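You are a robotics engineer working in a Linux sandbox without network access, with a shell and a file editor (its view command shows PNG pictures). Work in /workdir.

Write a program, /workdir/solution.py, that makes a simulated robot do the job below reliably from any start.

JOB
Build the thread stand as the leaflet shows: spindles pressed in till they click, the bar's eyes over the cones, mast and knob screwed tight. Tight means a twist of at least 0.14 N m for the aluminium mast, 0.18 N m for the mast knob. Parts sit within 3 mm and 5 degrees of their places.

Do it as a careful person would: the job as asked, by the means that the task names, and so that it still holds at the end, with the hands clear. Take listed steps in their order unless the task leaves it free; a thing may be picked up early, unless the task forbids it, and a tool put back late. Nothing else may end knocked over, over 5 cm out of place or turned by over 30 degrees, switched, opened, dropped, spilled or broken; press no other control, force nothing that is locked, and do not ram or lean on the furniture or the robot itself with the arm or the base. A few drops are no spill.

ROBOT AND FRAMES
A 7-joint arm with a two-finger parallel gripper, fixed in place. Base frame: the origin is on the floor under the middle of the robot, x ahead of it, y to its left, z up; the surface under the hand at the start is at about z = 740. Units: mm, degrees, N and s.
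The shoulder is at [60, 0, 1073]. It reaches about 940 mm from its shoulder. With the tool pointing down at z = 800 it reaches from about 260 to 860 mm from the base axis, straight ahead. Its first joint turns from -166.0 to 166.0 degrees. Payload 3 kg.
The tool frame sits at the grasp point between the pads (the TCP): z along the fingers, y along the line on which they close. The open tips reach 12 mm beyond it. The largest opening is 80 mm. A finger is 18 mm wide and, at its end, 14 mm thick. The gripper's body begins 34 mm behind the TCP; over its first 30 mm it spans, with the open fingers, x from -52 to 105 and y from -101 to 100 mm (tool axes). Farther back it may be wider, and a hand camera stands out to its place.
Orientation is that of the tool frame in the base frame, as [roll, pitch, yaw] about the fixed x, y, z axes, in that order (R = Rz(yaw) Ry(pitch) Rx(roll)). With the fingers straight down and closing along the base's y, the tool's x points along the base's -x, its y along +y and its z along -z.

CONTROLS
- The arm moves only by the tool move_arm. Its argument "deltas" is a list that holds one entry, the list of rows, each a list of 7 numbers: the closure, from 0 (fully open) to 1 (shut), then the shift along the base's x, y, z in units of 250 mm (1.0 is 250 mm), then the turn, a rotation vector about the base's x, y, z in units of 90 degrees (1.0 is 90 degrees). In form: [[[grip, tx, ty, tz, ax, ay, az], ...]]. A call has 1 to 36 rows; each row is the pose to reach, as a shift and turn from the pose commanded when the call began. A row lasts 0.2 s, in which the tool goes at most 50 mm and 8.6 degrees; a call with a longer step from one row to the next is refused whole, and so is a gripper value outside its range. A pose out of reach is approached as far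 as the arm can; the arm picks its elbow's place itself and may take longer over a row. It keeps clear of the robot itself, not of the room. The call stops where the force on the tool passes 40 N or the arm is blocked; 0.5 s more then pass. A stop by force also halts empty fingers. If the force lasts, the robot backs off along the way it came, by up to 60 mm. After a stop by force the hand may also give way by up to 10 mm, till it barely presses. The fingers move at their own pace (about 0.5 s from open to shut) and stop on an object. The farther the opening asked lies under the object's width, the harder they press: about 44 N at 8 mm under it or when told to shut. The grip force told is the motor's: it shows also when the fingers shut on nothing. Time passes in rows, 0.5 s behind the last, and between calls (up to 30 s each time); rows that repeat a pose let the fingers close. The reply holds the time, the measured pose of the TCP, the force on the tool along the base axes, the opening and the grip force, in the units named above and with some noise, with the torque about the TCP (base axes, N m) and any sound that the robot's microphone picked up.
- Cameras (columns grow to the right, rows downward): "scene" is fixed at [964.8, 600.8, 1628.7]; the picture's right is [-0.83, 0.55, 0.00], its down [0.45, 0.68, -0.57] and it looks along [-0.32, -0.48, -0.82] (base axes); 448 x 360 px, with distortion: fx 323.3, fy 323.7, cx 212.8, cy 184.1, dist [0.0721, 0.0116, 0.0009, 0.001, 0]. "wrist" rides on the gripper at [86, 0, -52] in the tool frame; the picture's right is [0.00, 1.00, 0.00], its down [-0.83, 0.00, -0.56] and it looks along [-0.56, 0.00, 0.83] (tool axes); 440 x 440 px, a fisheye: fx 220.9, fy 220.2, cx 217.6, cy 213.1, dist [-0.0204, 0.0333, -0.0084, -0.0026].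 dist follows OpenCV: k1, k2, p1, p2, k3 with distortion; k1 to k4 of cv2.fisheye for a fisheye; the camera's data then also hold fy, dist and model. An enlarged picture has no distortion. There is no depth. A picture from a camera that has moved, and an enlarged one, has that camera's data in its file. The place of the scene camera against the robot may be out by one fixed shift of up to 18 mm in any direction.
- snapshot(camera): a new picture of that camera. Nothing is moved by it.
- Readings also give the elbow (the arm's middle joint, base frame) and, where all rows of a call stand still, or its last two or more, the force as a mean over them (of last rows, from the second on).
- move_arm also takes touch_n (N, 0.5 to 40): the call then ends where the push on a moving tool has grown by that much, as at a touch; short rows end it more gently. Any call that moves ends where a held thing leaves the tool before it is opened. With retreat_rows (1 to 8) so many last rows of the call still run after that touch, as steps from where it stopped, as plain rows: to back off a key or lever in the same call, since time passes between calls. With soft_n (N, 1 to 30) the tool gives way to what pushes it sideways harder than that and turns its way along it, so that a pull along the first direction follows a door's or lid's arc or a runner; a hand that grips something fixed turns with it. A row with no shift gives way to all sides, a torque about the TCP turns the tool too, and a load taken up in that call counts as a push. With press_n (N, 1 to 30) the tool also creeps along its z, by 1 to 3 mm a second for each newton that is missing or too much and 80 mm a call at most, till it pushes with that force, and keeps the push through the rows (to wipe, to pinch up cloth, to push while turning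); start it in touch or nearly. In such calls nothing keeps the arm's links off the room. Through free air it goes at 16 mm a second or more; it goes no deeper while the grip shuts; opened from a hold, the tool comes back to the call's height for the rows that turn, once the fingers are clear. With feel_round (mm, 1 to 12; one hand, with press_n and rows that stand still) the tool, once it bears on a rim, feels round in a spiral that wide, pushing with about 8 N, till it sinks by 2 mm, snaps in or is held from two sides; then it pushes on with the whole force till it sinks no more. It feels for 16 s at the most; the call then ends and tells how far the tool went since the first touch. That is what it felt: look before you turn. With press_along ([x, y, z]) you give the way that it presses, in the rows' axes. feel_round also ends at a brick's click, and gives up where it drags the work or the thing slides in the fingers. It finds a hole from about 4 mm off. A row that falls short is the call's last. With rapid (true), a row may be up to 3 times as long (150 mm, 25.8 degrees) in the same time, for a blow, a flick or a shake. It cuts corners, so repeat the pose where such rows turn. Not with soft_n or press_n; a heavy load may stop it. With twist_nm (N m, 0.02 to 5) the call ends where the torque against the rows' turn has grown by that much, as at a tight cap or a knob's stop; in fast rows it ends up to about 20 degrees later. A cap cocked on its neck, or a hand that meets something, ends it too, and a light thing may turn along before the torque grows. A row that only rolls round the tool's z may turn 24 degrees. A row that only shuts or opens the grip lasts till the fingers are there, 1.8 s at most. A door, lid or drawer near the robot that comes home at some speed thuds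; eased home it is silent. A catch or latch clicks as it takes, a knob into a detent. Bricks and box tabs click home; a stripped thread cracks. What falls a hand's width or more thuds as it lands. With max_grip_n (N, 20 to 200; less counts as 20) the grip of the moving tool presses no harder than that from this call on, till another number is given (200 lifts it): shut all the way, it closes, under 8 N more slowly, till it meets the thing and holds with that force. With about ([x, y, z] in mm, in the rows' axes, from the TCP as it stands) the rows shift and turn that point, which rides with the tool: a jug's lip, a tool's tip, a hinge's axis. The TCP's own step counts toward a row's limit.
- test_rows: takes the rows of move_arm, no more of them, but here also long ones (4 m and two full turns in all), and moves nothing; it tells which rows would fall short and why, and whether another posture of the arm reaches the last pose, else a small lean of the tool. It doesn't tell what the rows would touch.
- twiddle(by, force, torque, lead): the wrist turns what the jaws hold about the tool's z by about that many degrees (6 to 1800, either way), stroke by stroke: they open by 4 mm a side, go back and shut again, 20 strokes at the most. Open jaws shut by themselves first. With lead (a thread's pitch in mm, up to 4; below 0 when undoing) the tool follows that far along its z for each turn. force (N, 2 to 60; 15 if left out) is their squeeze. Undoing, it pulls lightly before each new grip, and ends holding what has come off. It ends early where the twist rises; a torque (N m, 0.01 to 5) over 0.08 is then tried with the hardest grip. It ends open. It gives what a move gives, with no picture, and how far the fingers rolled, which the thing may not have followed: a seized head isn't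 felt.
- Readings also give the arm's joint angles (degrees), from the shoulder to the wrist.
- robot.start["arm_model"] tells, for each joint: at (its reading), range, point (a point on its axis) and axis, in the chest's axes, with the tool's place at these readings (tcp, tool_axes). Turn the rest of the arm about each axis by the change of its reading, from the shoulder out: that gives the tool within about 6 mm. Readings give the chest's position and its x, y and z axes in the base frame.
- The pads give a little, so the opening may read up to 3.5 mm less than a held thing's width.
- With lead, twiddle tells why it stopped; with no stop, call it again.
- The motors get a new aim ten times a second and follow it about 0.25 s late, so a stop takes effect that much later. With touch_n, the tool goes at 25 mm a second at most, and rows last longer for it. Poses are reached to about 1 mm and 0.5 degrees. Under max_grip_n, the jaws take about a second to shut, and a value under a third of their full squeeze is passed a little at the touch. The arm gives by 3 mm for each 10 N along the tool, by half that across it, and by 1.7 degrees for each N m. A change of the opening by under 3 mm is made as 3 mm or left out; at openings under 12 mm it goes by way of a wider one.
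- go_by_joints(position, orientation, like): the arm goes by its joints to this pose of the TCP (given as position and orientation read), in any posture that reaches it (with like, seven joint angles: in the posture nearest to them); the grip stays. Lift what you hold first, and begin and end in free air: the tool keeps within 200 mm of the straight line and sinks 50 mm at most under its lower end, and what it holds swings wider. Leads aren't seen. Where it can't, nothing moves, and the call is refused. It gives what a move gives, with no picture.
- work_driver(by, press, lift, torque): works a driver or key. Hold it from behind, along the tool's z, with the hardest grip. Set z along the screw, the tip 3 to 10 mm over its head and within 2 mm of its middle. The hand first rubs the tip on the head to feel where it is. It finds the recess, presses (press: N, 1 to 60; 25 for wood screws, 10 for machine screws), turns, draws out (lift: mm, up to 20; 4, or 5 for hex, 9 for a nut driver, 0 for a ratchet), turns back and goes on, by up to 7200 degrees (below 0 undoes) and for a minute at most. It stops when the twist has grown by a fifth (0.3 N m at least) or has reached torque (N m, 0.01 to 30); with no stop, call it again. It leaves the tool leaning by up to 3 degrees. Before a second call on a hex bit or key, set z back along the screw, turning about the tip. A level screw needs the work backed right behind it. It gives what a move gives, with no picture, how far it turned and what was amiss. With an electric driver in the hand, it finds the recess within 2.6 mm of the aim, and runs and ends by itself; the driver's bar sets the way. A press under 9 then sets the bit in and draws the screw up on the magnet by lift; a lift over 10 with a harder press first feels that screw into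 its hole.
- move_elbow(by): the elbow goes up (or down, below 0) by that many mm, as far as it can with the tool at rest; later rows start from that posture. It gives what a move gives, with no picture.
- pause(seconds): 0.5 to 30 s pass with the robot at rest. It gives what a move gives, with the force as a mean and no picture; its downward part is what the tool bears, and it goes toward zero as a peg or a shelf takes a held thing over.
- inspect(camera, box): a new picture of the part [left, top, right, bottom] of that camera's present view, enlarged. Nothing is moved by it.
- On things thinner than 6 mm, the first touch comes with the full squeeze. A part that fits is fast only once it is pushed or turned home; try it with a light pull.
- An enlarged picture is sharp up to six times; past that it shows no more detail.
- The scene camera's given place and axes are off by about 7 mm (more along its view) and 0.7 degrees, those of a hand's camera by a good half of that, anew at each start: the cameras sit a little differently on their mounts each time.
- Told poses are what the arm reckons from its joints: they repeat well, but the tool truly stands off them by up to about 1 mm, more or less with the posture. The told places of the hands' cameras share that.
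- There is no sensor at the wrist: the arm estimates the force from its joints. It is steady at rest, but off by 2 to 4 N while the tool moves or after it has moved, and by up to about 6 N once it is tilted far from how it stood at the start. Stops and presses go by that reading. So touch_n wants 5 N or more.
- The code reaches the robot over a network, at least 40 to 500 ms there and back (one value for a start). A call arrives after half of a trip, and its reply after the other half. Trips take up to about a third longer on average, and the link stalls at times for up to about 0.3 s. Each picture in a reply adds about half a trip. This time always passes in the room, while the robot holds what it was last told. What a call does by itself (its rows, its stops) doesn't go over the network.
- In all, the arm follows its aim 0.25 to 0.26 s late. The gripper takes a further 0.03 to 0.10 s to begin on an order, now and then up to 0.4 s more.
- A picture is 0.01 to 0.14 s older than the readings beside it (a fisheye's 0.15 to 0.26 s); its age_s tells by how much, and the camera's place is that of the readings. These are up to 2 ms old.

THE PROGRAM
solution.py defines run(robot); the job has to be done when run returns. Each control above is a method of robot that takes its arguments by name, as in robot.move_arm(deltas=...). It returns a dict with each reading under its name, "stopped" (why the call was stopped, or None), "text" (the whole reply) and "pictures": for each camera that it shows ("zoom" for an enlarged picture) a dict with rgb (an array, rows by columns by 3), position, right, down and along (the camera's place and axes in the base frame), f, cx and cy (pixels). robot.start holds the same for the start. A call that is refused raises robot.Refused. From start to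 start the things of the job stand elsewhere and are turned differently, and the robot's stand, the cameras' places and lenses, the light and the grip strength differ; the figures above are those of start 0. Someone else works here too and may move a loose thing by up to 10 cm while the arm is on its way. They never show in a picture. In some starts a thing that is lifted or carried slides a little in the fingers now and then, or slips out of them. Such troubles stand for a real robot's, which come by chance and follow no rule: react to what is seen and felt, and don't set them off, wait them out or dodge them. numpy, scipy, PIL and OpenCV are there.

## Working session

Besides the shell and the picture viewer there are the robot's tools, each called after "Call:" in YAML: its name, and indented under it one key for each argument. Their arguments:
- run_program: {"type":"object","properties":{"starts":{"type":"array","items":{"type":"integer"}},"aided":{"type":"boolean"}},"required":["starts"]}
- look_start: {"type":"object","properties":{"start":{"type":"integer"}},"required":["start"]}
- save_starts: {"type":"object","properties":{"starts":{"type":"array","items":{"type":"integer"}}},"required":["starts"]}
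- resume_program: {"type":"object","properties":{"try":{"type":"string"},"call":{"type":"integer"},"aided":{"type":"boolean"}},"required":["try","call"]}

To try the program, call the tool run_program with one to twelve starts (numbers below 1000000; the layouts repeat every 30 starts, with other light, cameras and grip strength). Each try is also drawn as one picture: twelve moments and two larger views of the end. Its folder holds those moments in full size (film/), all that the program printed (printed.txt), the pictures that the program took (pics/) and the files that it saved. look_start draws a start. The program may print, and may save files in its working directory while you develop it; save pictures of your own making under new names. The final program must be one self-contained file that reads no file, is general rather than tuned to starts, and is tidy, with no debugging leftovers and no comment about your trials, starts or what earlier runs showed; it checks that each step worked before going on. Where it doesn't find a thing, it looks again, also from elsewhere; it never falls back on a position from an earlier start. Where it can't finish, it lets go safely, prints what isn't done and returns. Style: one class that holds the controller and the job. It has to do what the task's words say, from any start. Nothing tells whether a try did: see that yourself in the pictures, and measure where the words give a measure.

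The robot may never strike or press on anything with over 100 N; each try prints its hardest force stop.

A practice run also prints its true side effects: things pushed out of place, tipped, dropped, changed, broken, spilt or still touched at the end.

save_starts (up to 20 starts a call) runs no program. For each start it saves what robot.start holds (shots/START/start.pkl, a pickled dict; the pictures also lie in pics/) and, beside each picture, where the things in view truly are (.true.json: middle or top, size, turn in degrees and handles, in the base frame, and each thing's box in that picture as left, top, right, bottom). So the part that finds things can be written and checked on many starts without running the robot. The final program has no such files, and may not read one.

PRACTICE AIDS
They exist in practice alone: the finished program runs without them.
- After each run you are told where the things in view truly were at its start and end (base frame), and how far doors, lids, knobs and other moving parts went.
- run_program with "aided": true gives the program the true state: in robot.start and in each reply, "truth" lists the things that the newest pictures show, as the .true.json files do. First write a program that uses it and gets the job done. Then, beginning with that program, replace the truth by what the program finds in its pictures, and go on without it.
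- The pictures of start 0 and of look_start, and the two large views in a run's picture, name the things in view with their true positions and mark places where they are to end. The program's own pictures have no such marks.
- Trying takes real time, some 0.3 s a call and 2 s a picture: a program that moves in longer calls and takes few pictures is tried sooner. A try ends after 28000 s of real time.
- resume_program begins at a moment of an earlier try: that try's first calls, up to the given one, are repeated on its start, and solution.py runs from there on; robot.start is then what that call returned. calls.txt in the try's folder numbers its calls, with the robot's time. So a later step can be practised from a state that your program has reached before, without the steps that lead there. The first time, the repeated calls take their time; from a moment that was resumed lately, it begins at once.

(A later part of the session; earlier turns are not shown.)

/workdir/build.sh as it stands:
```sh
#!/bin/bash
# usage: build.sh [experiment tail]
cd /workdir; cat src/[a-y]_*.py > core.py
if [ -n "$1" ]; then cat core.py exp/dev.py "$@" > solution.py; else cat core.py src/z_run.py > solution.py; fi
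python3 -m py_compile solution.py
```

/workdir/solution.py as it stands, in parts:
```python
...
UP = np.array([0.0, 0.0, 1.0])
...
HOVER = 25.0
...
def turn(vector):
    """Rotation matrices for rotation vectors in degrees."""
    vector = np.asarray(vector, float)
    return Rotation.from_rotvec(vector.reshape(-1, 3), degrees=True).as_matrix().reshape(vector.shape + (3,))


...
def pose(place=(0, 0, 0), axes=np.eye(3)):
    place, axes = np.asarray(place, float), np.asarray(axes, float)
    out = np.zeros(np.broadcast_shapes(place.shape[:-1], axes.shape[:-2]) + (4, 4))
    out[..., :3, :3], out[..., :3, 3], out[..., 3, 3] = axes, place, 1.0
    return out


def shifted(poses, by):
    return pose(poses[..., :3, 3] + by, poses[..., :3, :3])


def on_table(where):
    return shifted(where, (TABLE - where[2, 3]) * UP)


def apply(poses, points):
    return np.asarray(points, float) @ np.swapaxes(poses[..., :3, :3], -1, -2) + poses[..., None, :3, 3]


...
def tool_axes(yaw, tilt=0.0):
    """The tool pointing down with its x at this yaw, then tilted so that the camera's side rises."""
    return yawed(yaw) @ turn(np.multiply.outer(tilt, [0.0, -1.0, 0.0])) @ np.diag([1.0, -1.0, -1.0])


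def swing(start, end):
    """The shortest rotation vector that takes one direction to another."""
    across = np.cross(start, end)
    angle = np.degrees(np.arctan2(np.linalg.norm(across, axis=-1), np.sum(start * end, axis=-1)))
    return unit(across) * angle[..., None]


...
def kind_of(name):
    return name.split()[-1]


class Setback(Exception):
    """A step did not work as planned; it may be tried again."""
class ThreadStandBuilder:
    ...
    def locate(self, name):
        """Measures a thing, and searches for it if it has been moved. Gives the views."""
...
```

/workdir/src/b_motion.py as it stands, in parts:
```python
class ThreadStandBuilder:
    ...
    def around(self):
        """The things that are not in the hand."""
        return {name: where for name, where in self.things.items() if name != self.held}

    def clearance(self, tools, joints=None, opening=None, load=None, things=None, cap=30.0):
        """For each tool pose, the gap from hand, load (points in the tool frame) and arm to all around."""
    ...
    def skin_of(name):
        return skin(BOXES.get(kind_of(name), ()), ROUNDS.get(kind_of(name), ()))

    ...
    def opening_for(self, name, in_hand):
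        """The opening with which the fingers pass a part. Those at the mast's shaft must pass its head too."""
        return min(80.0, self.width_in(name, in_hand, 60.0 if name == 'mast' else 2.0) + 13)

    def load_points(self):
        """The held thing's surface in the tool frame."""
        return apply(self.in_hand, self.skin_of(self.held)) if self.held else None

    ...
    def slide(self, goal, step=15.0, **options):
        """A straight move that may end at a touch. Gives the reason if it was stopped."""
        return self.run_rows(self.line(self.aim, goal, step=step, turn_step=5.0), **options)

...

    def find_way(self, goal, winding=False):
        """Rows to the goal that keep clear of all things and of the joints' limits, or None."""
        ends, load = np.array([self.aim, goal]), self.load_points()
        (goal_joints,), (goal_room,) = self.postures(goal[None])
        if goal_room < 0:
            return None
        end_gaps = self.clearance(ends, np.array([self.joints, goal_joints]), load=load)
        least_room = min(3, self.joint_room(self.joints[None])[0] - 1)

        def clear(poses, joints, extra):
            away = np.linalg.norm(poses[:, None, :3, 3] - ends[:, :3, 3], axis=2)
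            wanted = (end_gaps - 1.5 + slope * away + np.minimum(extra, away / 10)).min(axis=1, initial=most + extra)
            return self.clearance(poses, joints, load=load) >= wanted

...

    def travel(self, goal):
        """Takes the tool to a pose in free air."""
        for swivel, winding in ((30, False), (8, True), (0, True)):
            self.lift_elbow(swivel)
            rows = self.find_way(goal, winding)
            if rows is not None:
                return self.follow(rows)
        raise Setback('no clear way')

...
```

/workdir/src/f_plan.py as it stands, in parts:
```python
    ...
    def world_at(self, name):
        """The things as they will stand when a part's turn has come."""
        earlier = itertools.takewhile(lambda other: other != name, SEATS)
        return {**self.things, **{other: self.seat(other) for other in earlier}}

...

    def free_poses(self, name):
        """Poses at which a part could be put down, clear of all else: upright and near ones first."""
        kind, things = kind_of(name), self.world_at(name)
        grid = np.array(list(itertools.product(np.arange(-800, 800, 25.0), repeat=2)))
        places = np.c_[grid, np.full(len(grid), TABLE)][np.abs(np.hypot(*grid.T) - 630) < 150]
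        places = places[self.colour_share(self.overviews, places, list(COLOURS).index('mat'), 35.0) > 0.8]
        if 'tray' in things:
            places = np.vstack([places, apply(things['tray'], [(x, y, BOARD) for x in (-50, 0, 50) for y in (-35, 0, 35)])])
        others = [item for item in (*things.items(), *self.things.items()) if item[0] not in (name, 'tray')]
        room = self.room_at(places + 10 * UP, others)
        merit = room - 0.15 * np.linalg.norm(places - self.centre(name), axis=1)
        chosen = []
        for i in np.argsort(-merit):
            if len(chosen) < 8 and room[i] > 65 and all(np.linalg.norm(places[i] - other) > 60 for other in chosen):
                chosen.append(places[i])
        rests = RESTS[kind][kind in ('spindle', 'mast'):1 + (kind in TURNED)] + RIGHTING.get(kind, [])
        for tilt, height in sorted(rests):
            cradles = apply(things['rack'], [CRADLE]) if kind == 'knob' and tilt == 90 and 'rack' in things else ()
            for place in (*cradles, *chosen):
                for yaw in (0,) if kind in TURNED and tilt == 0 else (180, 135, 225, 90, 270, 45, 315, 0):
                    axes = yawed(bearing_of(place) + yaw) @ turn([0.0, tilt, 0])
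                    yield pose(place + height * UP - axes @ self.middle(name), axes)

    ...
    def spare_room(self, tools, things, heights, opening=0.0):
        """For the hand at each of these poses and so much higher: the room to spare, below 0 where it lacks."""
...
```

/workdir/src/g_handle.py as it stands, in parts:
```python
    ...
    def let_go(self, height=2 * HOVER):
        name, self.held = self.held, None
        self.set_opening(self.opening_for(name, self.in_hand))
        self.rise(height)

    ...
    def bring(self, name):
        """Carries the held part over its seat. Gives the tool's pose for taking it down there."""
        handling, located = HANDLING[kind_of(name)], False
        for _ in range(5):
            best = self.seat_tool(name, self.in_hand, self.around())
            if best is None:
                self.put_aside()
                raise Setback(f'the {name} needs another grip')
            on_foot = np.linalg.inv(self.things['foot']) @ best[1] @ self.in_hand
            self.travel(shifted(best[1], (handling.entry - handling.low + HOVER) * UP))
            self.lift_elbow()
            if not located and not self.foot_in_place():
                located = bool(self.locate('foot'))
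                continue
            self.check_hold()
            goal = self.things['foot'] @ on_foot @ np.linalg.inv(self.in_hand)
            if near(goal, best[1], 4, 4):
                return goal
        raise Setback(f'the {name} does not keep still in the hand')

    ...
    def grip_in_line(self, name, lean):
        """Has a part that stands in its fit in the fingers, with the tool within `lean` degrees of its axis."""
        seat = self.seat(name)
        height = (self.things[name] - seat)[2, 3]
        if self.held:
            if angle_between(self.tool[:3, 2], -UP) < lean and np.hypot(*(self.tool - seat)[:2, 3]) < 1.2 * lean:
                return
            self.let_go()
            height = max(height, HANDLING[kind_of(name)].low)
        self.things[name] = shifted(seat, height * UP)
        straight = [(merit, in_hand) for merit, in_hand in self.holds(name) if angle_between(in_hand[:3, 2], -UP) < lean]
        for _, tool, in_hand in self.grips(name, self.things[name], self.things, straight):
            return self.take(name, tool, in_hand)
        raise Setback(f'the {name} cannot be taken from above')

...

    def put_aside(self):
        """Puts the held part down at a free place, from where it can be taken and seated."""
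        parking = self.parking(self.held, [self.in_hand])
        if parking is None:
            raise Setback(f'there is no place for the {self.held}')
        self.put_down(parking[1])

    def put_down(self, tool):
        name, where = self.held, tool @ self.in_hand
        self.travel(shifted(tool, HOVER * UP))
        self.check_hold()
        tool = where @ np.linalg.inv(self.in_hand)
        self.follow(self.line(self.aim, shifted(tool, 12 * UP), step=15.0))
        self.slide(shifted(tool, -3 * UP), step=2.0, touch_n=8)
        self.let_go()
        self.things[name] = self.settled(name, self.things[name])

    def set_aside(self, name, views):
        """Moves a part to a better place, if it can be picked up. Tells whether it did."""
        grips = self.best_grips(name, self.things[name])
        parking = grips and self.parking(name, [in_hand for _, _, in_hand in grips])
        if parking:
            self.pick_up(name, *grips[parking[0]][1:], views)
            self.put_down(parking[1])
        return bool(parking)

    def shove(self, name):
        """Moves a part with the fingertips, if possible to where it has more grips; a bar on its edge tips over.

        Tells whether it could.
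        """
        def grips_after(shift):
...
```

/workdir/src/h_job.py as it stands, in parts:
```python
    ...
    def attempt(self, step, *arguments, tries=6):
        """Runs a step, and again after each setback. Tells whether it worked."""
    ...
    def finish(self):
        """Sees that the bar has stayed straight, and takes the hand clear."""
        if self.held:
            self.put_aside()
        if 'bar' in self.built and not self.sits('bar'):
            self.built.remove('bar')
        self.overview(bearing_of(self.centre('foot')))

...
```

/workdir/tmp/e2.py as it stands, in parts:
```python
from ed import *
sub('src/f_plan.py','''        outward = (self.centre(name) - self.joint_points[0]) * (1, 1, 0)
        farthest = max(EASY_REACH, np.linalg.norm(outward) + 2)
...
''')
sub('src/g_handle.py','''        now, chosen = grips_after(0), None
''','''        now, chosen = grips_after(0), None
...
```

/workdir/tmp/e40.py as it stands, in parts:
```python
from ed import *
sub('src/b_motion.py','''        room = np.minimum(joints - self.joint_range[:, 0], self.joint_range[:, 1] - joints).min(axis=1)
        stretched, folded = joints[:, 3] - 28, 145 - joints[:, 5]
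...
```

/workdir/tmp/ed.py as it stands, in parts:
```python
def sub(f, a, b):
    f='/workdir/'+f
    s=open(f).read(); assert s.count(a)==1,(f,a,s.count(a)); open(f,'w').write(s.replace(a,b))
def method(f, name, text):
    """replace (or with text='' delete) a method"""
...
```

```bash
cd /workdir; cat src/e_find.py; cat exp/dev.py exp/job.py exp/res.py exp/x.py; cat tmp/ed.py
```

```text
    # ------------------------------------------------------------------ finding things

    def centre(self, name):
        return apply(self.things[name], [self.middle(name)])[0]

    def picture_of(self, name):
        return self.close_up(self.centre(name), 1.15 * np.ptp(self.bounds(kind_of(name)), axis=0).max() + 35)

    def overview(self, bearing, radius=640.0):
        """A wide picture, looking straight down."""
        axes = tool_axes(bearing, 34.0)
        self.travel(pose(yawed(bearing) @ (radius, 0, TABLE + 450) - axes @ CAMERA_AT, axes))
        return self.close_up(yawed(bearing) @ (radius + 60, 0, TABLE), 640)

    def find(self, name, views):
        """Looks for a thing in these views: first at its last place, then everywhere."""
        if name in self.things:
            last = self.things[name]
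            where = self.climb(name, last[None], views, self.slack(name))[0]
            if self.score(name, where[None], views, 2.0)[0] > FOUND + 0.1:
                self.things[name] = last if near(where, last, 2, 1) else where
                return True
        where, score = self.search(name, views)
        if score > FOUND:
            self.things[name] = where
        return score > FOUND

    def find_work(self):
        """Finds the leaflet and the foot, beginning where the scene camera is aimed."""
        scene = self.lenses['scene']
        aim = scene['eye'] + scene['axes'][2] * (TABLE - scene['eye'][2]) / scene['axes'][2, 2]
        for aside in (0, 30, -30, 60, -60):
            views = [self.overview(bearing_of(aim) + aside), self.snapshot()]
            self.find('leaflet', views)
            if self.find('foot', views):
                self.things.pop('leaflet', None)
                return views[1]
        raise Setback('the foot is not found')

    def find_boards(self, views):
        """Finds the two boards. The rack is the one, and lies the way round, that shows its parts."""
        if 'rack' in self.things and self.score('rack', self.things['rack'][None], views, 3.0)[0] > FOUND:
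            return
        self.things.pop('rack', None)
        boards = [self.things.pop(name) for name in [n for n in ('tray', 'other tray') if self.find(n, views)]]
        ways = [(i, board @ pose(axes=yawed(flip))) for i, board in enumerate(boards) for flip in (0.0, 180.0)]
        scores = [sum(self.score(name, (rack @ pose(place))[None], views, 4.0)[0] for name, place in ON_RACK.items())
                  for _, rack in ways]
        if max(scores, default=0) > FOUND:
            index, self.things['rack'] = ways[np.argmax(scores)]
            self.things.update({name: self.things['rack'] @ pose(place) for name, place in ON_RACK.items()
                                if name not in (*self.built, self.held)})
            del boards[index]
        self.things.update(zip(('tray', 'other tray'), boards))

    def find_parts(self):
        """Finds the boards and the loose parts in the overviews. Tells whether none is missing."""
        self.find_boards(self.overviews)
        return all([name in self.things and kind_of(name) in ('spindle', 'mast') or self.find(name, self.overviews)
                    for name in SEATS if name not in (*self.built, self.held)])

    def survey(self):
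        """Looks down on the work from several sides and finds all that is not yet built."""
        views = [] if 'foot' in self.things else [self.find_work()]
        bearing = bearing_of(self.centre('foot'))
        for stations in (((23, 640), (0, 640), (-23, 640)), ((-40, 560), (-12, 740), (12, 740), (40, 560), (0, 520))):
            views += [self.overview(bearing + aside, radius) for aside, radius in stations]
            self.overviews = [view for view in views if not view['model']]
            if all([self.find('leaflet', views), self.find('foot', self.overviews), self.find_parts()]):
                break
        if 'leaflet' not in self.things or 'mast' not in self.things and not self.calibrated:
            raise Setback('the tall things are not found')
        self.floor = TABLE
        self.first_overviews = self.first_overviews or self.overviews
        self.move_built()

    def calibrate(self):
        """Looks at the foot from all round, which gives both its place and how the hand camera is mounted."""
        def seen_in(view):
            where = self.climb('foot', self.things['foot'][None], [view], 1.5 * self.slack('foot'), blur=5.0, tries=200)
            return self.fit('foot', where[0], [view], self.slack('foot'))
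        views, seen_at = [], []
        for _ in range(5):
            self.go_to_view(self.centre('foot'), 'foot', views, tilts=(-15, 0, 34), yaw_apart=80)
            views.append(self.close_up(self.centre('foot'), 210))
            seen_at.append(seen_in(views[-1]))
            if self.score('foot', seen_at[-1][None], views[-1:])[0] < FOUND:
                raise Setback('the foot does not show where it was')
        where = self.fit('foot', on_table(seen_at[-1]), views, FLAT_SLACK, seen_at=seen_at)
        seen_at = [where] * len(views) + [self.climb('foot', where[None], [view], FLAT_SLACK)[0] for view in self.overviews]
        where = self.fit('foot', where, views + self.overviews, FLAT_SLACK, seen_at=seen_at)
        if min(self.score('foot', where[None], [view])[0] for view in views) < FOUND:
            self.camera_error = np.zeros(6)
            raise Setback('the views of the foot do not agree')
        self.things['foot'], self.calibrated = where, True
        self.things['leaflet'] = self.climb('leaflet', on_table(self.things['leaflet'])[None], self.overviews, FLAT_SLACK)[0]
        for name in ('rack', 'tray', 'other tray'):
            self.things.pop(name, None)
        self.find_parts()

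    def move_built(self):
        self.things.update({name: self.seat(name) for name in self.built})

    def lookalikes(self, name, views):
        """Poses that the first looks at a part may confuse with its last one, the likeliest first.

        It may be nearer or farther. A long one that lies may be shifted along itself, and be turned over. The bar on
        the mast may point any way.
        """
        last, centre, size = self.things[name], self.centre(name), np.ptp(self.bounds(kind_of(name)), axis=0)
        if name not in SEATS or len(views) > 2:
            return np.array([last])
        along, ray = last[:3, size.argmax()], unit(centre - views[0]['eye'])
        up, turns, slides = unit(UP - along[2] * along), [np.eye(3)], [0]
        if name == 'bar' and centre[2] > TABLE + SEATS[name][2]:
            turns = yawed(np.arange(-90, 90, 5.0))
        elif size.max() > 60 and abs(along[2]) < 0.5:
            slides = np.arange(-40, 41, 4)
            level = np.c_[along, np.cross(up, along), up] @ last[:3, :3].T
            turns += [level, turn(90 * along) @ level] if name == 'bar' else [turn(180 * up)]
        depths = np.arange(-15, 16, 3) if len(views) > 1 else [0]
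        poses = np.array([pose(centre + depth * ray + slide * along, turned) @ shifted(last, -centre)
                          for turned, depth, slide in itertools.product(turns, depths, slides)])
        return poses[np.argsort(-self.score(name, poses, views, 2.0))]

    def refine(self, name, views):
        """Fits a thing's pose to close views. Tells whether each of them shows it there.

        Where the views leave a doubt, the thing is taken to stand upright.
        """
        last, slack = self.things[name], self.slack(name)
        ends = self.climb(name, np.array([last, last, *self.lookalikes(name, views)[:3]]), views, slack, blur=2.5)[:1]
        if name == 'knob':
            leans = np.vstack([ring(0, 0, 0, *circle)[:, :3] for circle in ((0, 1), (15, 6), (30, 10), (90, 10), (180, 1))])
            starts = pose(apply(ends[0], [self.middle(name)]), turn(leans)) @ pose(-self.middle(name))
            ends = self.climb(name, starts, views, slack / 2, blur=1.5, tries=30)[:4]
        fits = [self.fit(name, where, views, slack) for where in ends]
        for where in (*fits, last):
            if angle_between(where[:3, 2], UP) < 12:
                where = self.nudged(name, where, np.r_[0, 0, 0, swing(where[:3, 2], UP)])
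                fits.append(self.fit(name, where, views, slack * (1, 1, 1, 0, 0, 1)))
        scores = np.array([[self.score(name, where[None], [view])[0] for view in views] for where in fits])
        scores *= self.set_off(name, views, apply(ends[0], [self.middle(name)]))
        tilts = angle_between(np.array(fits)[:, :3, 2], UP)
        best = np.argmax(scores.mean(axis=1) + 0.05 * (tilts < 0.01) + 0.05 * (tilts < 45))
        if scores[best].mean() < FOUND + 0.03 * (len(views) > 1) or scores[best].min() < 0.65 * FOUND:
            return False
        self.things[name] = fits[best]
        self.move_built()
        return True

    def measure(self, name):
        """Looks at a thing from two sides. Gives the views, or None if it is not at its last place."""
        views = []
        for _ in range(2):
            self.go_to_view(self.centre(name), name, views, 215 + self.middle(name)[2] * 0.8)
            views.append(self.picture_of(name))
            if not self.refine(name, views):
                return None
        return views

    def guesses(self, name):
        """Where a thing may be: at its last place, where a new survey shows it, or in one of its own places."""
        yield self.things.get(name)
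        for _ in range(2):
            if name != 'foot':
                self.things.pop(name, None)
            self.survey()
            yield self.things.get(name)
            if name in self.things and name in SEATS:
                self.ruled_out.append((name, self.centre(name)))
            if name in ON_RACK and 'rack' in self.things:
                yield self.things['rack'] @ pose(ON_RACK[name])
            if name in SEATS:
                yield self.seat(name)

    def locate(self, name):
        """Measures a thing, and searches for it if it has been moved. Gives the views."""
        self.ruled_out = []
        for guess in self.guesses(name):
            if guess is not None:
                self.things[name] = guess
                views = self.measure(name)
                if views:
                    return views
        if name != 'foot':
            self.things.pop(name, None)
        raise Setback(f'the {name} is not found')


import pickle, time
from PIL import Image
np.set_printoptions(precision=2, suppress=True, linewidth=170)
class Dev(ThreadStandBuilder):
    verbose = True
    n = 0
    def call(self, control, **a):
        r = super().call(control, **a)
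        self.n += 1
        if self.verbose and 'position' in r:
            known = ('clock', 'position', 'orientation', 'force', 'wrist_torque', 'gripper_width', 'finger_force', 'joint angles', 'elbow', 'chest', 'mean force', 'joints allow')
            extra = [l for l in r['text'].splitlines() if not l.startswith(known)]
            print(f"  #{self.n} {control} { {k: v for k, v in a.items() if k != 'deltas'} or ''} p{r['position']} d{np.round(np.array(r['position']) - self.aim[:3, 3] - (250 * np.array(a['deltas'][0][-1][1:4]) if 'deltas' in a and not r['stopped'] and 'press_n' not in a else 0), 1)} F{r.get('mean force', r['force'])} T{r['wrist_torque']} w{r['gripper_width']} g{r['finger_force']} q{np.round(r['joint angles']).astype(int)}", *extra)
        return r
    def truth(self):
        return self.call('snapshot', camera='scene')['truth']
    def shot(self, name, P=None, size=100, camera='wrist'):
        if P is None:
            pic = self.call('snapshot', camera=camera)['pictures'][camera]
        else:
            c = self.robot.start['pictures'][camera]
            if camera == 'wrist':
                l = (np.array(P) - self.tool[:3, 3]) @ self.tool[:3, :3] - CAMERA_AT
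                v = np.array([l[1], l @ [-0.8265, 0, -0.5629], l @ CAMERA_ALONG]); r = np.hypot(v[0], v[1]) + 1e-9
                uv = v[:2] / r * np.arctan2(r, v[2])
            else:
                l = np.array(P) - c['position']; v = np.array([l @ c['right'], l @ c['down'], l @ c['along']]); uv = v[:2] / v[2]
            u = uv * c['f'] + (c['cx'], c['cy']); h = size / 2 / np.linalg.norm(v) * c['f']
            H, W = c['rgb'].shape[:2]
            pic = self.call('inspect', camera=camera, box=[int(max(0, u[0] - h)), int(max(0, u[1] - h)), int(min(W, u[0] + h)), int(min(H, u[1] + h))])['pictures']['zoom']
        d = dict(pic); d['tool'] = self.tool; d['w'] = self.opening
        pickle.dump(d, open(name + '.pkl', 'wb')); Image.fromarray(pic['rgb']).save(name + '.png')
NAMES={'oblong iron foot':'foot','red thread cone':'red cone','blue thread cone':'blue cone','thread guide bar':'bar','aluminium mast':'mast','mast knob':'knob','thread stand leaflet':'leaflet','mast board':'rack','cone board':'tray','wooden spindle':'spindle','cone holder':'holder'}
def truth_poses(tr):
    out={}
    for t in tr:
        n=NAMES.get(t['name'])
        if not n: continue
        R=yawed(float(t['yaw'])); c=np.array(t['centre']); h=t['size'][2]
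        if n in('spindle','holder'):
            if any(k.endswith(n) and np.linalg.norm(apply(v,[[0,0,h/2]])[0]-c)<8 for k,v in out.items()): continue
            n=('second ' if 'first '+n in out else 'first ')+n
        out[n]=pose(c-R@[0,96.5 if n=='leaflet' else 0,h/2],R)
    return out


class Job(Dev):
    true = {}
    raw = []
    saved = []
    def call(self, control, **a):
        r = super().call(control, **a)
        if 'truth' in r and r.get('pictures'):
            self.raw = r['truth']
        if 'position' not in r and self.verbose:
            print(f'  #{self.n} {control}')
        return r
    def err(self, name):
        if name not in self.things: return 'unknown'
        c = self.centre(name); k = kind_of(name)
        cands = [t for t in self.raw if kind_of(NAMES.get(t['name'], '?')) == k and (k != 'cone' or NAMES[t['name']] == name)]
        s = f'at {c} tilt {angle_between(self.things[name][:3, 2], UP):.1f} yaw {bearing_of(self.things[name][:3, 0]):.1f}'
        if not cands: return s
        t = min(cands, key=lambda t: np.linalg.norm(c - t['centre']))
        return s + f" err {c - t['centre']} true yaw {t['yaw']}"
    def say(self, *a):
        print(f"[{self.reading['clock']:.0f}s cpu {time.process_time():.0f}]", *a)
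    def refine(self, name, views):
        ok = super().refine(name, views)
        self.say('refine', name, ok, [round(float(self.score(name, self.things[name][None], [v])[0]), 2) for v in views], self.err(name))
        self.keep('refine', name, views)
        return ok
    def keep(self, what, name, views):
        self.saved.append(dict(what=what, name=name, n=self.n, things=dict(self.things), error=self.camera_error.copy(), truth=self.raw, held=self.held, in_hand=self.in_hand, tool=self.tool, joints=self.joints, built=list(self.built), picked=self.picked and tuple(self.picked), misses=self.misses,
                               views=[{k: (v if k != 'maps' else {}) for k, v in view.items()} for view in views]))
    def close_up(self, *a, **k):
        self.last = super().close_up(*a, **k)
        self.recent = self.recent[-3:] + [self.last]
        return self.last
    recent = []
    def check_hold(self):
        before = self.in_hand.copy(); self.recent = []
        try:
            super().check_hold()
        finally:
            d = self.in_hand @ np.linalg.inv(before)
            self.things[self.held] = self.tool @ self.in_hand
            self.say('check_hold', self.held, 'shift', d[:3, 3], 'turn', turn_vector(d[:3, :3]), 'score', round(float(self.score(self.held, self.things[self.held][None], [self.last], 0.3)[0]), 2), self.err(self.held))
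            self.keep('hold', self.held, self.recent); self.saved[-1]['before'] = before; self.recent = []
    def held_pose(self, name, views, swings):
        where, sc = super().held_pose(name, views, swings)
        a = where @ np.linalg.inv(self.picked.in_hand)
        print('       seen %.2f' % sc, len(views[0]), len(swings), a[:3, 3], turn_vector(a[:3, :3]))
        return where, sc
    def search(self, name, views):
        where, sc = super().search(name, views)
        self.say('search', name, round(float(sc), 2), None if where is None else (apply(where, [self.middle(name)])[0], where[:3, 2]))
        return where, sc
    def survey(self):
        super().survey()
        for n in self.things: self.say('survey', n, self.err(n) if n not in ('leaflet',) else self.things[n][:3, 3])
        self.keep('survey', None, self.overviews)
    def calibrate(self):
        super().calibrate()
        self.say('calibrated', self.camera_error, self.err('foot'))
        self.keep('calibrated', None, [])
    def take(self, name, tool, in_hand, views=()):
        g = np.linalg.inv(in_hand)
        self.say('take', name, 'point', g[:3, 3], 'tilt', round(float(angle_between(g[:3, 2], -UP)), 1), 'tool', tool[:3, 3], 'lean', self.split(tool))
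        super().take(name, tool, in_hand, views)
    def mount(self, name):
        self.say('MOUNT', name)
        super().mount(name)
    def make_ready(self, name):
        self.say('make_ready', name)
        super().make_ready(name)
    def lower(self, name, goal):
        self.say('lower', name, goal[:3, 3], self.split(goal), 'foot', self.err('foot'))
        super().lower(name, goal)
    def off_seat(self, name):
        r = super().off_seat(name)
        self.say('off_seat', name, r)
        return r
    def last_turn(self, name):
        r = super().last_turn(name)
        self.say('last_turn', name, r)
        return r
    def put_down(self, tool):
        self.say('put_down', self.held, (tool @ self.in_hand)[:3, 3])
        super().put_down(tool)


def logged(job, *a):
    import contextlib
    with open('full.txt', 'w', buffering=1) as f, contextlib.redirect_stdout(f):
        try:
            job.run(*a)
        except Exception:
            import traceback; traceback.print_exc(file=f)
        finally:
            import resource; job.say('END', resource.getrusage(0).ru_maxrss // 1024, 'MB')
            pickle.dump(dict(saved=job.saved, start={k: v for k, v in job.robot.start.items()}), open('log.pkl', 'wb'))
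    lines = [l.strip()[:70] for l in open('full.txt') if l.startswith(('Setback', 'Not done', 'The thread', 'Traceback', 'RESULT')) or 'Error' in l]
    out = []
    for l in lines:
        if 'left the tool' in l or 'stopped on the way: stopped in row' in l: l = 'stop on way' + l[42:]
        if l not in out[-3:] and 'injected' not in l: out.append(l)
    print(' | '.join(out).replace('Setback: ', '')[-900:])


def run(robot):
    logged(Job(robot))


def resumed(robot, run, n, cls=None):
    """A Job restored from a run's log as it was at its last record before call n."""
    import glob
    D = pickle.load(open(glob.glob(f'/workdir/runs/{run}*/log.pkl')[0], 'rb'))
    now = robot.start
    class Proxy:
        start = D['start']
        def __getattr__(self, k): return getattr(robot, k)
    b = (cls or Job)(Proxy())
    e = [e for e in D['saved'] if e['n'] <= n][-1]
    b.things = dict(e['things']); b.camera_error = e['error'].copy(); b.held = e['held']; b.in_hand = e['in_hand']; b.built = list(e['built'])
    b.picked = e.get('picked') and Pick(*e['picked']); b.misses = e.get('misses', 0)
    b.floor = TABLE; b.calibrated = True; b.n = n
    surveys = [s['views'] for s in D['saved'] if s['what'] == 'survey' and s['n'] <= n]
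    b.first_overviews, b.overviews = surveys[0], surveys[-1]
    b.reading = now; b.aim = b.tool
    b.closure = 1.0 if now['finger_force'] > 5 else float(np.clip(1 - now['gripper_width'] / 80, 0, 1))
    return b
def yaws(b):
    return {t['name'].split()[-1]: t['yaw'] for t in b.robot.snapshot(camera='scene')['truth'] if t['name'] in ('aluminium mast', 'mast knob', 'thread guide bar', 'oblong iron foot')}
def run(robot):
    print({k: v for k, v in robot.start.items() if k not in ('pictures', 'arm_model', 'truth')})
    b = resumed(robot, '057_start126', 477)
    s = pickle.load(open('/workdir/tmp/s126.pkl', 'rb'))
    b.things, b.camera_error, b.held, b.in_hand = dict(s['things']), s['error'], 'bar', s['ih']
    b.picked, b.misses, b.built = Pick(s['ih'], s['down']), 0, list(SEATS)[:7]
    b.things['bar'] = b.tool @ b.in_hand
    def job():
        r = robot.inspect(camera='wrist', box=[100, 100, 300, 300]); print(list(r), {k: v for k, v in r['pictures']['zoom'].items() if k != 'rgb'}, r['pictures']['zoom']['rgb'].dtype)
        print('foot', b.foot_in_place())
        b.check_hold()
        print('RESULT seat', b.seat_tool('bar', b.in_hand, b.around()) is not None, b.clearance(b.tool[None], load=b.load_points()))
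    b.run = job
    logged(b)
def sub(f, a, b):
    f='/workdir/'+f
    s=open(f).read(); assert s.count(a)==1,(f,a,s.count(a)); open(f,'w').write(s.replace(a,b))
def method(f, name, text):
    """replace (or with text='' delete) a method"""
    import re
    f='/workdir/'+f
    s=open(f).read()
    m=re.search(r'(    @\w+\n)?    def %s\(.*?(?=\n\n    (?:@|def |# ---)|\n*\Z)'%name, s, re.S)
    assert m,(f,name)
    text=text.strip('\n')
    s=s[:m.start()]+text+s[m.end():] if text else s[:m.start()]+s[m.end()+2:]
    open(f,'w').write(s)
```

```bash
cd /workdir; cat runs/056_start126/printed.txt; sed -n '300,345p' runs/056_start126/calls.txt | cut -c1-200; ls runs/056_start126/pics | tail -12; ls runs/056_start126
```

```text
Setback: the second holder has been moved.
Setback: there is no place for the bar.
Setback: there is no place for the bar.
Setback: there is no place for the bar.
Setback: there is no place for the bar.
Setback: there is no place for the bar.
Setback: there is no place for the bar.
Setback: there is no place for the bar.
Setback: there is no place for the bar.
Not done: bar, knob.
300 739.6 s inspect
301 742.9 s move_arm
302 745.9 s move_arm
303 746.0 s inspect
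304 749.6 s move_arm
305 749.6 s inspect
306 754.1 s move_arm
307 757.5 s move_arm
308 760.6 s move_arm
309 760.7 s inspect
310 765.5 s move_arm
311 769.7 s move_arm
312 770.7 s go_by_joints
313 770.8 s inspect
314 773.4 s move_arm
315 775.9 s move_arm
316 777.1 s move_arm
317 779.8 s move_arm
318 783.2 s move_arm
319 786.4 s move_arm
320 787.2 s move_elbow
321 788.8 s go_by_joints
322 788.9 s inspect
323 789.3 s inspect
324 789.4 s inspect
325 792.5 s move_arm
326 792.5 s inspect
327 792.6 s inspect
328 805.1 s move_arm
353_zoom.json
353_zoom.png
362_zoom.json
362_zoom.png
363_zoom.json
363_zoom.png
364_zoom.json
364_zoom.png
366_zoom.json
366_zoom.png
367_zoom.json
367_zoom.png
calls.txt
film
film.png
pics
printed.txt
solution.py
```

```bash
cd /workdir/tmp; cp -r ../src src_054; cat > fix126.py <<'EOF'
from ed import *
sub('src/b_motion.py', '''    def find_way(self, goal, winding=False):
        """Rows to the goal that keep clear of all things and of the joints' limits, or None."""
        ends, load = np.array([self.aim, goal]), self.load_points()
''', '''    def find_way(self, goal, winding=False, load=None):
        """Rows to the goal that keep clear of all things and of the joints' limits, or None."""
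        ends, load = np.array([self.aim, goal]), self.load_points() if load is None else load
''')
sub('src/b_motion.py', 'def travel(self, goal):', 'def travel(self, goal, load=None):')
sub('src/b_motion.py', '''            rows = self.find_way(goal, winding)
''', '''            rows = self.find_way(goal, winding, load)
''')
sub('src/f_plan.py', '''    def free_poses(self, name):
        """Poses at which a part could be put down, clear of all else: upright and near ones first."""
        kind, things = kind_of(name), self.world_at(name)
''', '''    def free_places(self, name):
        """Places on the table or the tray with room for a part, the roomy and near ones first."""
        things = self.world_at(name)
''')
sub('src/f_plan.py', '''                chosen.append(places[i])
''', '''                chosen.append(places[i])
        return chosen

    def free_poses(self, name):
        """Poses at which a part could be put down, clear of all else: upright and near ones first."""
        kind, things, places = kind_of(name), self.things, self.free_places(name)
''')
sub('src/f_plan.py', 'for place in (*cradles, *chosen):', 'for place in (*cradles, *places):')
method('src/g_handle.py', 'put_aside', '''
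    def put_aside(self):
        """Puts a held part down at a free place, if possible so that it can be taken and seated from there."""
        parking = self.held and self.parking(self.held, [self.in_hand])
        if parking:
            self.put_down(parking[1])
        elif self.held:
            self.put_down_by_feel()

    def put_down_by_feel(self):
        """Sets the held part on a free place the way it lay before. It may be as it was gripped or as it was last seen."""
        name, (in_hand, down) = self.held, self.picked
        gripped = apply(in_hand, self.skin_of(name))
        load = np.vstack([gripped, self.load_points()])
        axes = tool_axes(np.arange(0, 360, 15.0)) @ turn(swing(down, UP))
        heights = np.linspace((gripped @ down).max() + HOVER, (load @ down).max() + 2 * HOVER, 5)
        for place in self.free_places(name):
            tools = pose(place - (axes @ gripped.mean(axis=0)) * (1, 1, 0), axes)
            spare = np.minimum(self.spare_room(tools, self.around(), heights, self.opening_for(name, in_hand)),
                               self.clearance(shifted(tools, heights[0] * UP), load=gripped) - 15)
            if spare.max() > 0:
                self.travel(shifted(tools[spare.argmax()], heights[-1] * UP), load)
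                self.in_hand = in_hand
                return self.touch_down()
        raise Setback(f'there is no place for the {name}')

    def touch_down(self):
        """Lowers the held part till it bears on something, and lets go."""
        self.slide(on_table(self.aim), step=3.0, touch_n=10)
        self.let_go()
''')
sub('src/h_job.py', '''            if self.held:
                self.put_aside()
            views = self.locate(name)
''', '''            self.put_aside()
            views = self.locate(name)
''')
sub('src/h_job.py', '''        if self.held:
            self.put_aside()
        if name in self.things and not''', '''        self.put_aside()
        if name in self.things and not''')
sub('src/h_job.py', '''        """Sees that the bar has stayed straight, and takes the hand clear."""
        if self.held:
            self.put_aside()
''', '''        """Leaves nothing in the hand, sees that the bar has stayed straight, and takes the hand clear."""
        if not self.attempt(self.put_aside, tries=2) and self.held:
            self.touch_down()
''')
EOF
python3 fix126.py; cd ..; ./build.sh; diff tmp/solution_054.py solution.py; awk '{print length}' solution.py | sort -n | tail -1; cat tmp/r126.py | head -60; ls tmp/r126*; python3 -c "
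import pickle; s=pickle.load(open('/workdir/tmp/s126.pkl','rb')); print(s.keys()); print({k:v[:3,3].round() for k,v in s['things'].items()})"
```

```text
582c582
<     def find_way(self, goal, winding=False):
---
>     def find_way(self, goal, winding=False, load=None):
584c584
<         ends, load = np.array([self.aim, goal]), self.load_points()
---
>         ends, load = np.array([self.aim, goal]), self.load_points() if load is None else load
624c624
<     def travel(self, goal):
---
>     def travel(self, goal, load=None):
628c628
<             rows = self.find_way(goal, winding)
---
>             rows = self.find_way(goal, winding, load)
1335,1337c1335,1337
<     def free_poses(self, name):
<         """Poses at which a part could be put down, clear of all else: upright and near ones first."""
<         kind, things = kind_of(name), self.world_at(name)
---
>     def free_places(self, name):
>         """Places on the table or the tray with room for a part, the roomy and near ones first."""
>         things = self.world_at(name)
1349a1350,1354
>         return chosen
> 
>     def free_poses(self, name):
>         """Poses at which a part could be put down, clear of all else: upright and near ones first."""
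>         kind, things, places = kind_of(name), self.things, self.free_places(name)
1353c1358
<             for place in (*cradles, *chosen):
---
>             for place in (*cradles, *places):
1755,1759c1760,1787
<         """Puts the held part down at a free place, from where it can be taken and seated."""
<         parking = self.parking(self.held, [self.in_hand])
<         if parking is None:
<             raise Setback(f'there is no place for the {self.held}')
<         self.put_down(parking[1])
---
>         """Puts a held part down at a free place, if possible so that it can be taken and seated from there."""
>         parking = self.held and self.parking(self.held, [self.in_hand])
>         if parking:
>             self.put_down(parking[1])
>         elif self.held:
>             self.put_down_by_feel()
> 
>     def put_down_by_feel(self):
>         """Sets the held part on a free place the way it lay before. It may be as it was gripped or as it was last seen."""
>         name, (in_hand, down) = self.held, self.picked
>         gripped = apply(in_hand, self.skin_of(name))
>         load = np.vstack([gripped, self.load_points()])
>         axes = tool_axes(np.arange(0, 360, 15.0)) @ turn(swing(down, UP))
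>         heights = np.linspace((gripped @ down).max() + HOVER, (load @ down).max() + 2 * HOVER, 5)
>         for place in self.free_places(name):
>             tools = pose(place - (axes @ gripped.mean(axis=0)) * (1, 1, 0), axes)
>             spare = np.minimum(self.spare_room(tools, self.around(), heights, self.opening_for(name, in_hand)),
>                                self.clearance(shifted(tools, heights[0] * UP), load=gripped) - 15)
>             if spare.max() > 0:
>                 self.travel(shifted(tools[spare.argmax()], heights[-1] * UP), load)
>                 self.in_hand = in_hand
>                 return self.touch_down()
>         raise Setback(f'there is no place for the {name}')
> 
>     def touch_down(self):
>         """Lowers the held part till it bears on something, and lets go."""
>         self.slide(on_table(self.aim), step=3.0, touch_n=10)
>         self.let_go()
1903,1904c1931
<             if self.held:
<                 self.put_aside()
---
>             self.put_aside()
1932,1933c1959
<         if self.held:
<             self.put_aside()
---
>         self.put_aside()
1959,1961c1985,1987
<         """Sees that the bar has stayed straight, and takes the hand clear."""
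<         if self.held:
<             self.put_aside()
---
>         """Leaves nothing in the hand, sees that the bar has stayed straight, and takes the hand clear."""
>         if not self.attempt(self.put_aside, tries=2) and self.held:
>             self.touch_down()
129
from st import *
import json
b,S=loadlog('057_start126')
e=[e for e in S if e['what']=='hold' and e['name']=='bar'][0]; restore(b,e); b.picked=Pick(*e['picked']); b.misses=0
b.overviews=[x for x in S if x['what']=='survey'][-1]['views']; b.first_overviews=[x for x in S if x['what']=='survey'][0]['views']
L=b.lenses['wrist']; cam_in_tool=np.linalg.inv(L['tool'])@pose(L['eye'],L['axes'].T)
def pic(run,i,opening):
    j=json.load(open(f'/workdir/runs/{run}/pics/{i}_zoom.json')); j['rgb']=np.array(Image.open(f'/workdir/runs/{run}/pics/{i}_zoom.png').convert('RGB'))
    ax=Rotation.from_matrix(np.array([j[k] for k in('right','down','along')]).T).as_matrix()
    tool=pose(j['position'],ax)@np.linalg.inv(cam_in_tool)
    b.reading=dict(b.reading,position=tool[:3,3],orientation=Rotation.from_matrix(tool[:3,:3]).as_euler('xyz',degrees=True),gripper_width=opening)
    b.reading['joint angles']=b.postures(tool[None])[0][0]; b.aim=b.tool
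    return b.view_of(j,True)
if __name__=='__main__':
    print('057 picked',np.linalg.inv(b.picked.in_hand)[:3,3],turn_vector(b.picked.in_hand[:3,:3]@np.diag([1,-1,-1.])),b.picked.down,b.opening)
    op=b.opening
    V={i:pic('056_start126',i,op) for i in (353,363,364,366,367)}
    for i,v in V.items(): print(i,v['tool'][:3,3],b.split(v['tool']))
    for m,ih in b.holds('bar'):
        w=V[363]['tool']@ih
        if angle_between(w[:3,2],UP)<1.5: print(m,np.linalg.inv(ih)[:3,3],w[:3,3],bearing_of(w[:3,0]))
tmp/r126.py
tmp/r126b.py
tmp/r126c.py
tmp/r126d.py
tmp/r126e.py
tmp/r126f.py
dict_keys(['error', 'ih', 'down', 'things', 'seen'])
{'foot': array([508., 569., 740.]), 'leaflet': array([356., 503., 740.]), 'first spindle': array([475., 521., 756.]), 'second spindle': array([542., 616., 756.]), 'mast': array([508., 569., 762.]), 'bar': array([508., 569., 979.]), 'first holder': array([475., 521., 770.]), 'red cone': array([475., 521., 773.]), 'blue cone': array([542., 616., 773.]), 'knob': array([283., 643., 742.]), 'rack': array([314., 777., 740.]), 'tray': array([685., 402., 740.]), 'second holder': array([542., 616., 770.])}
```

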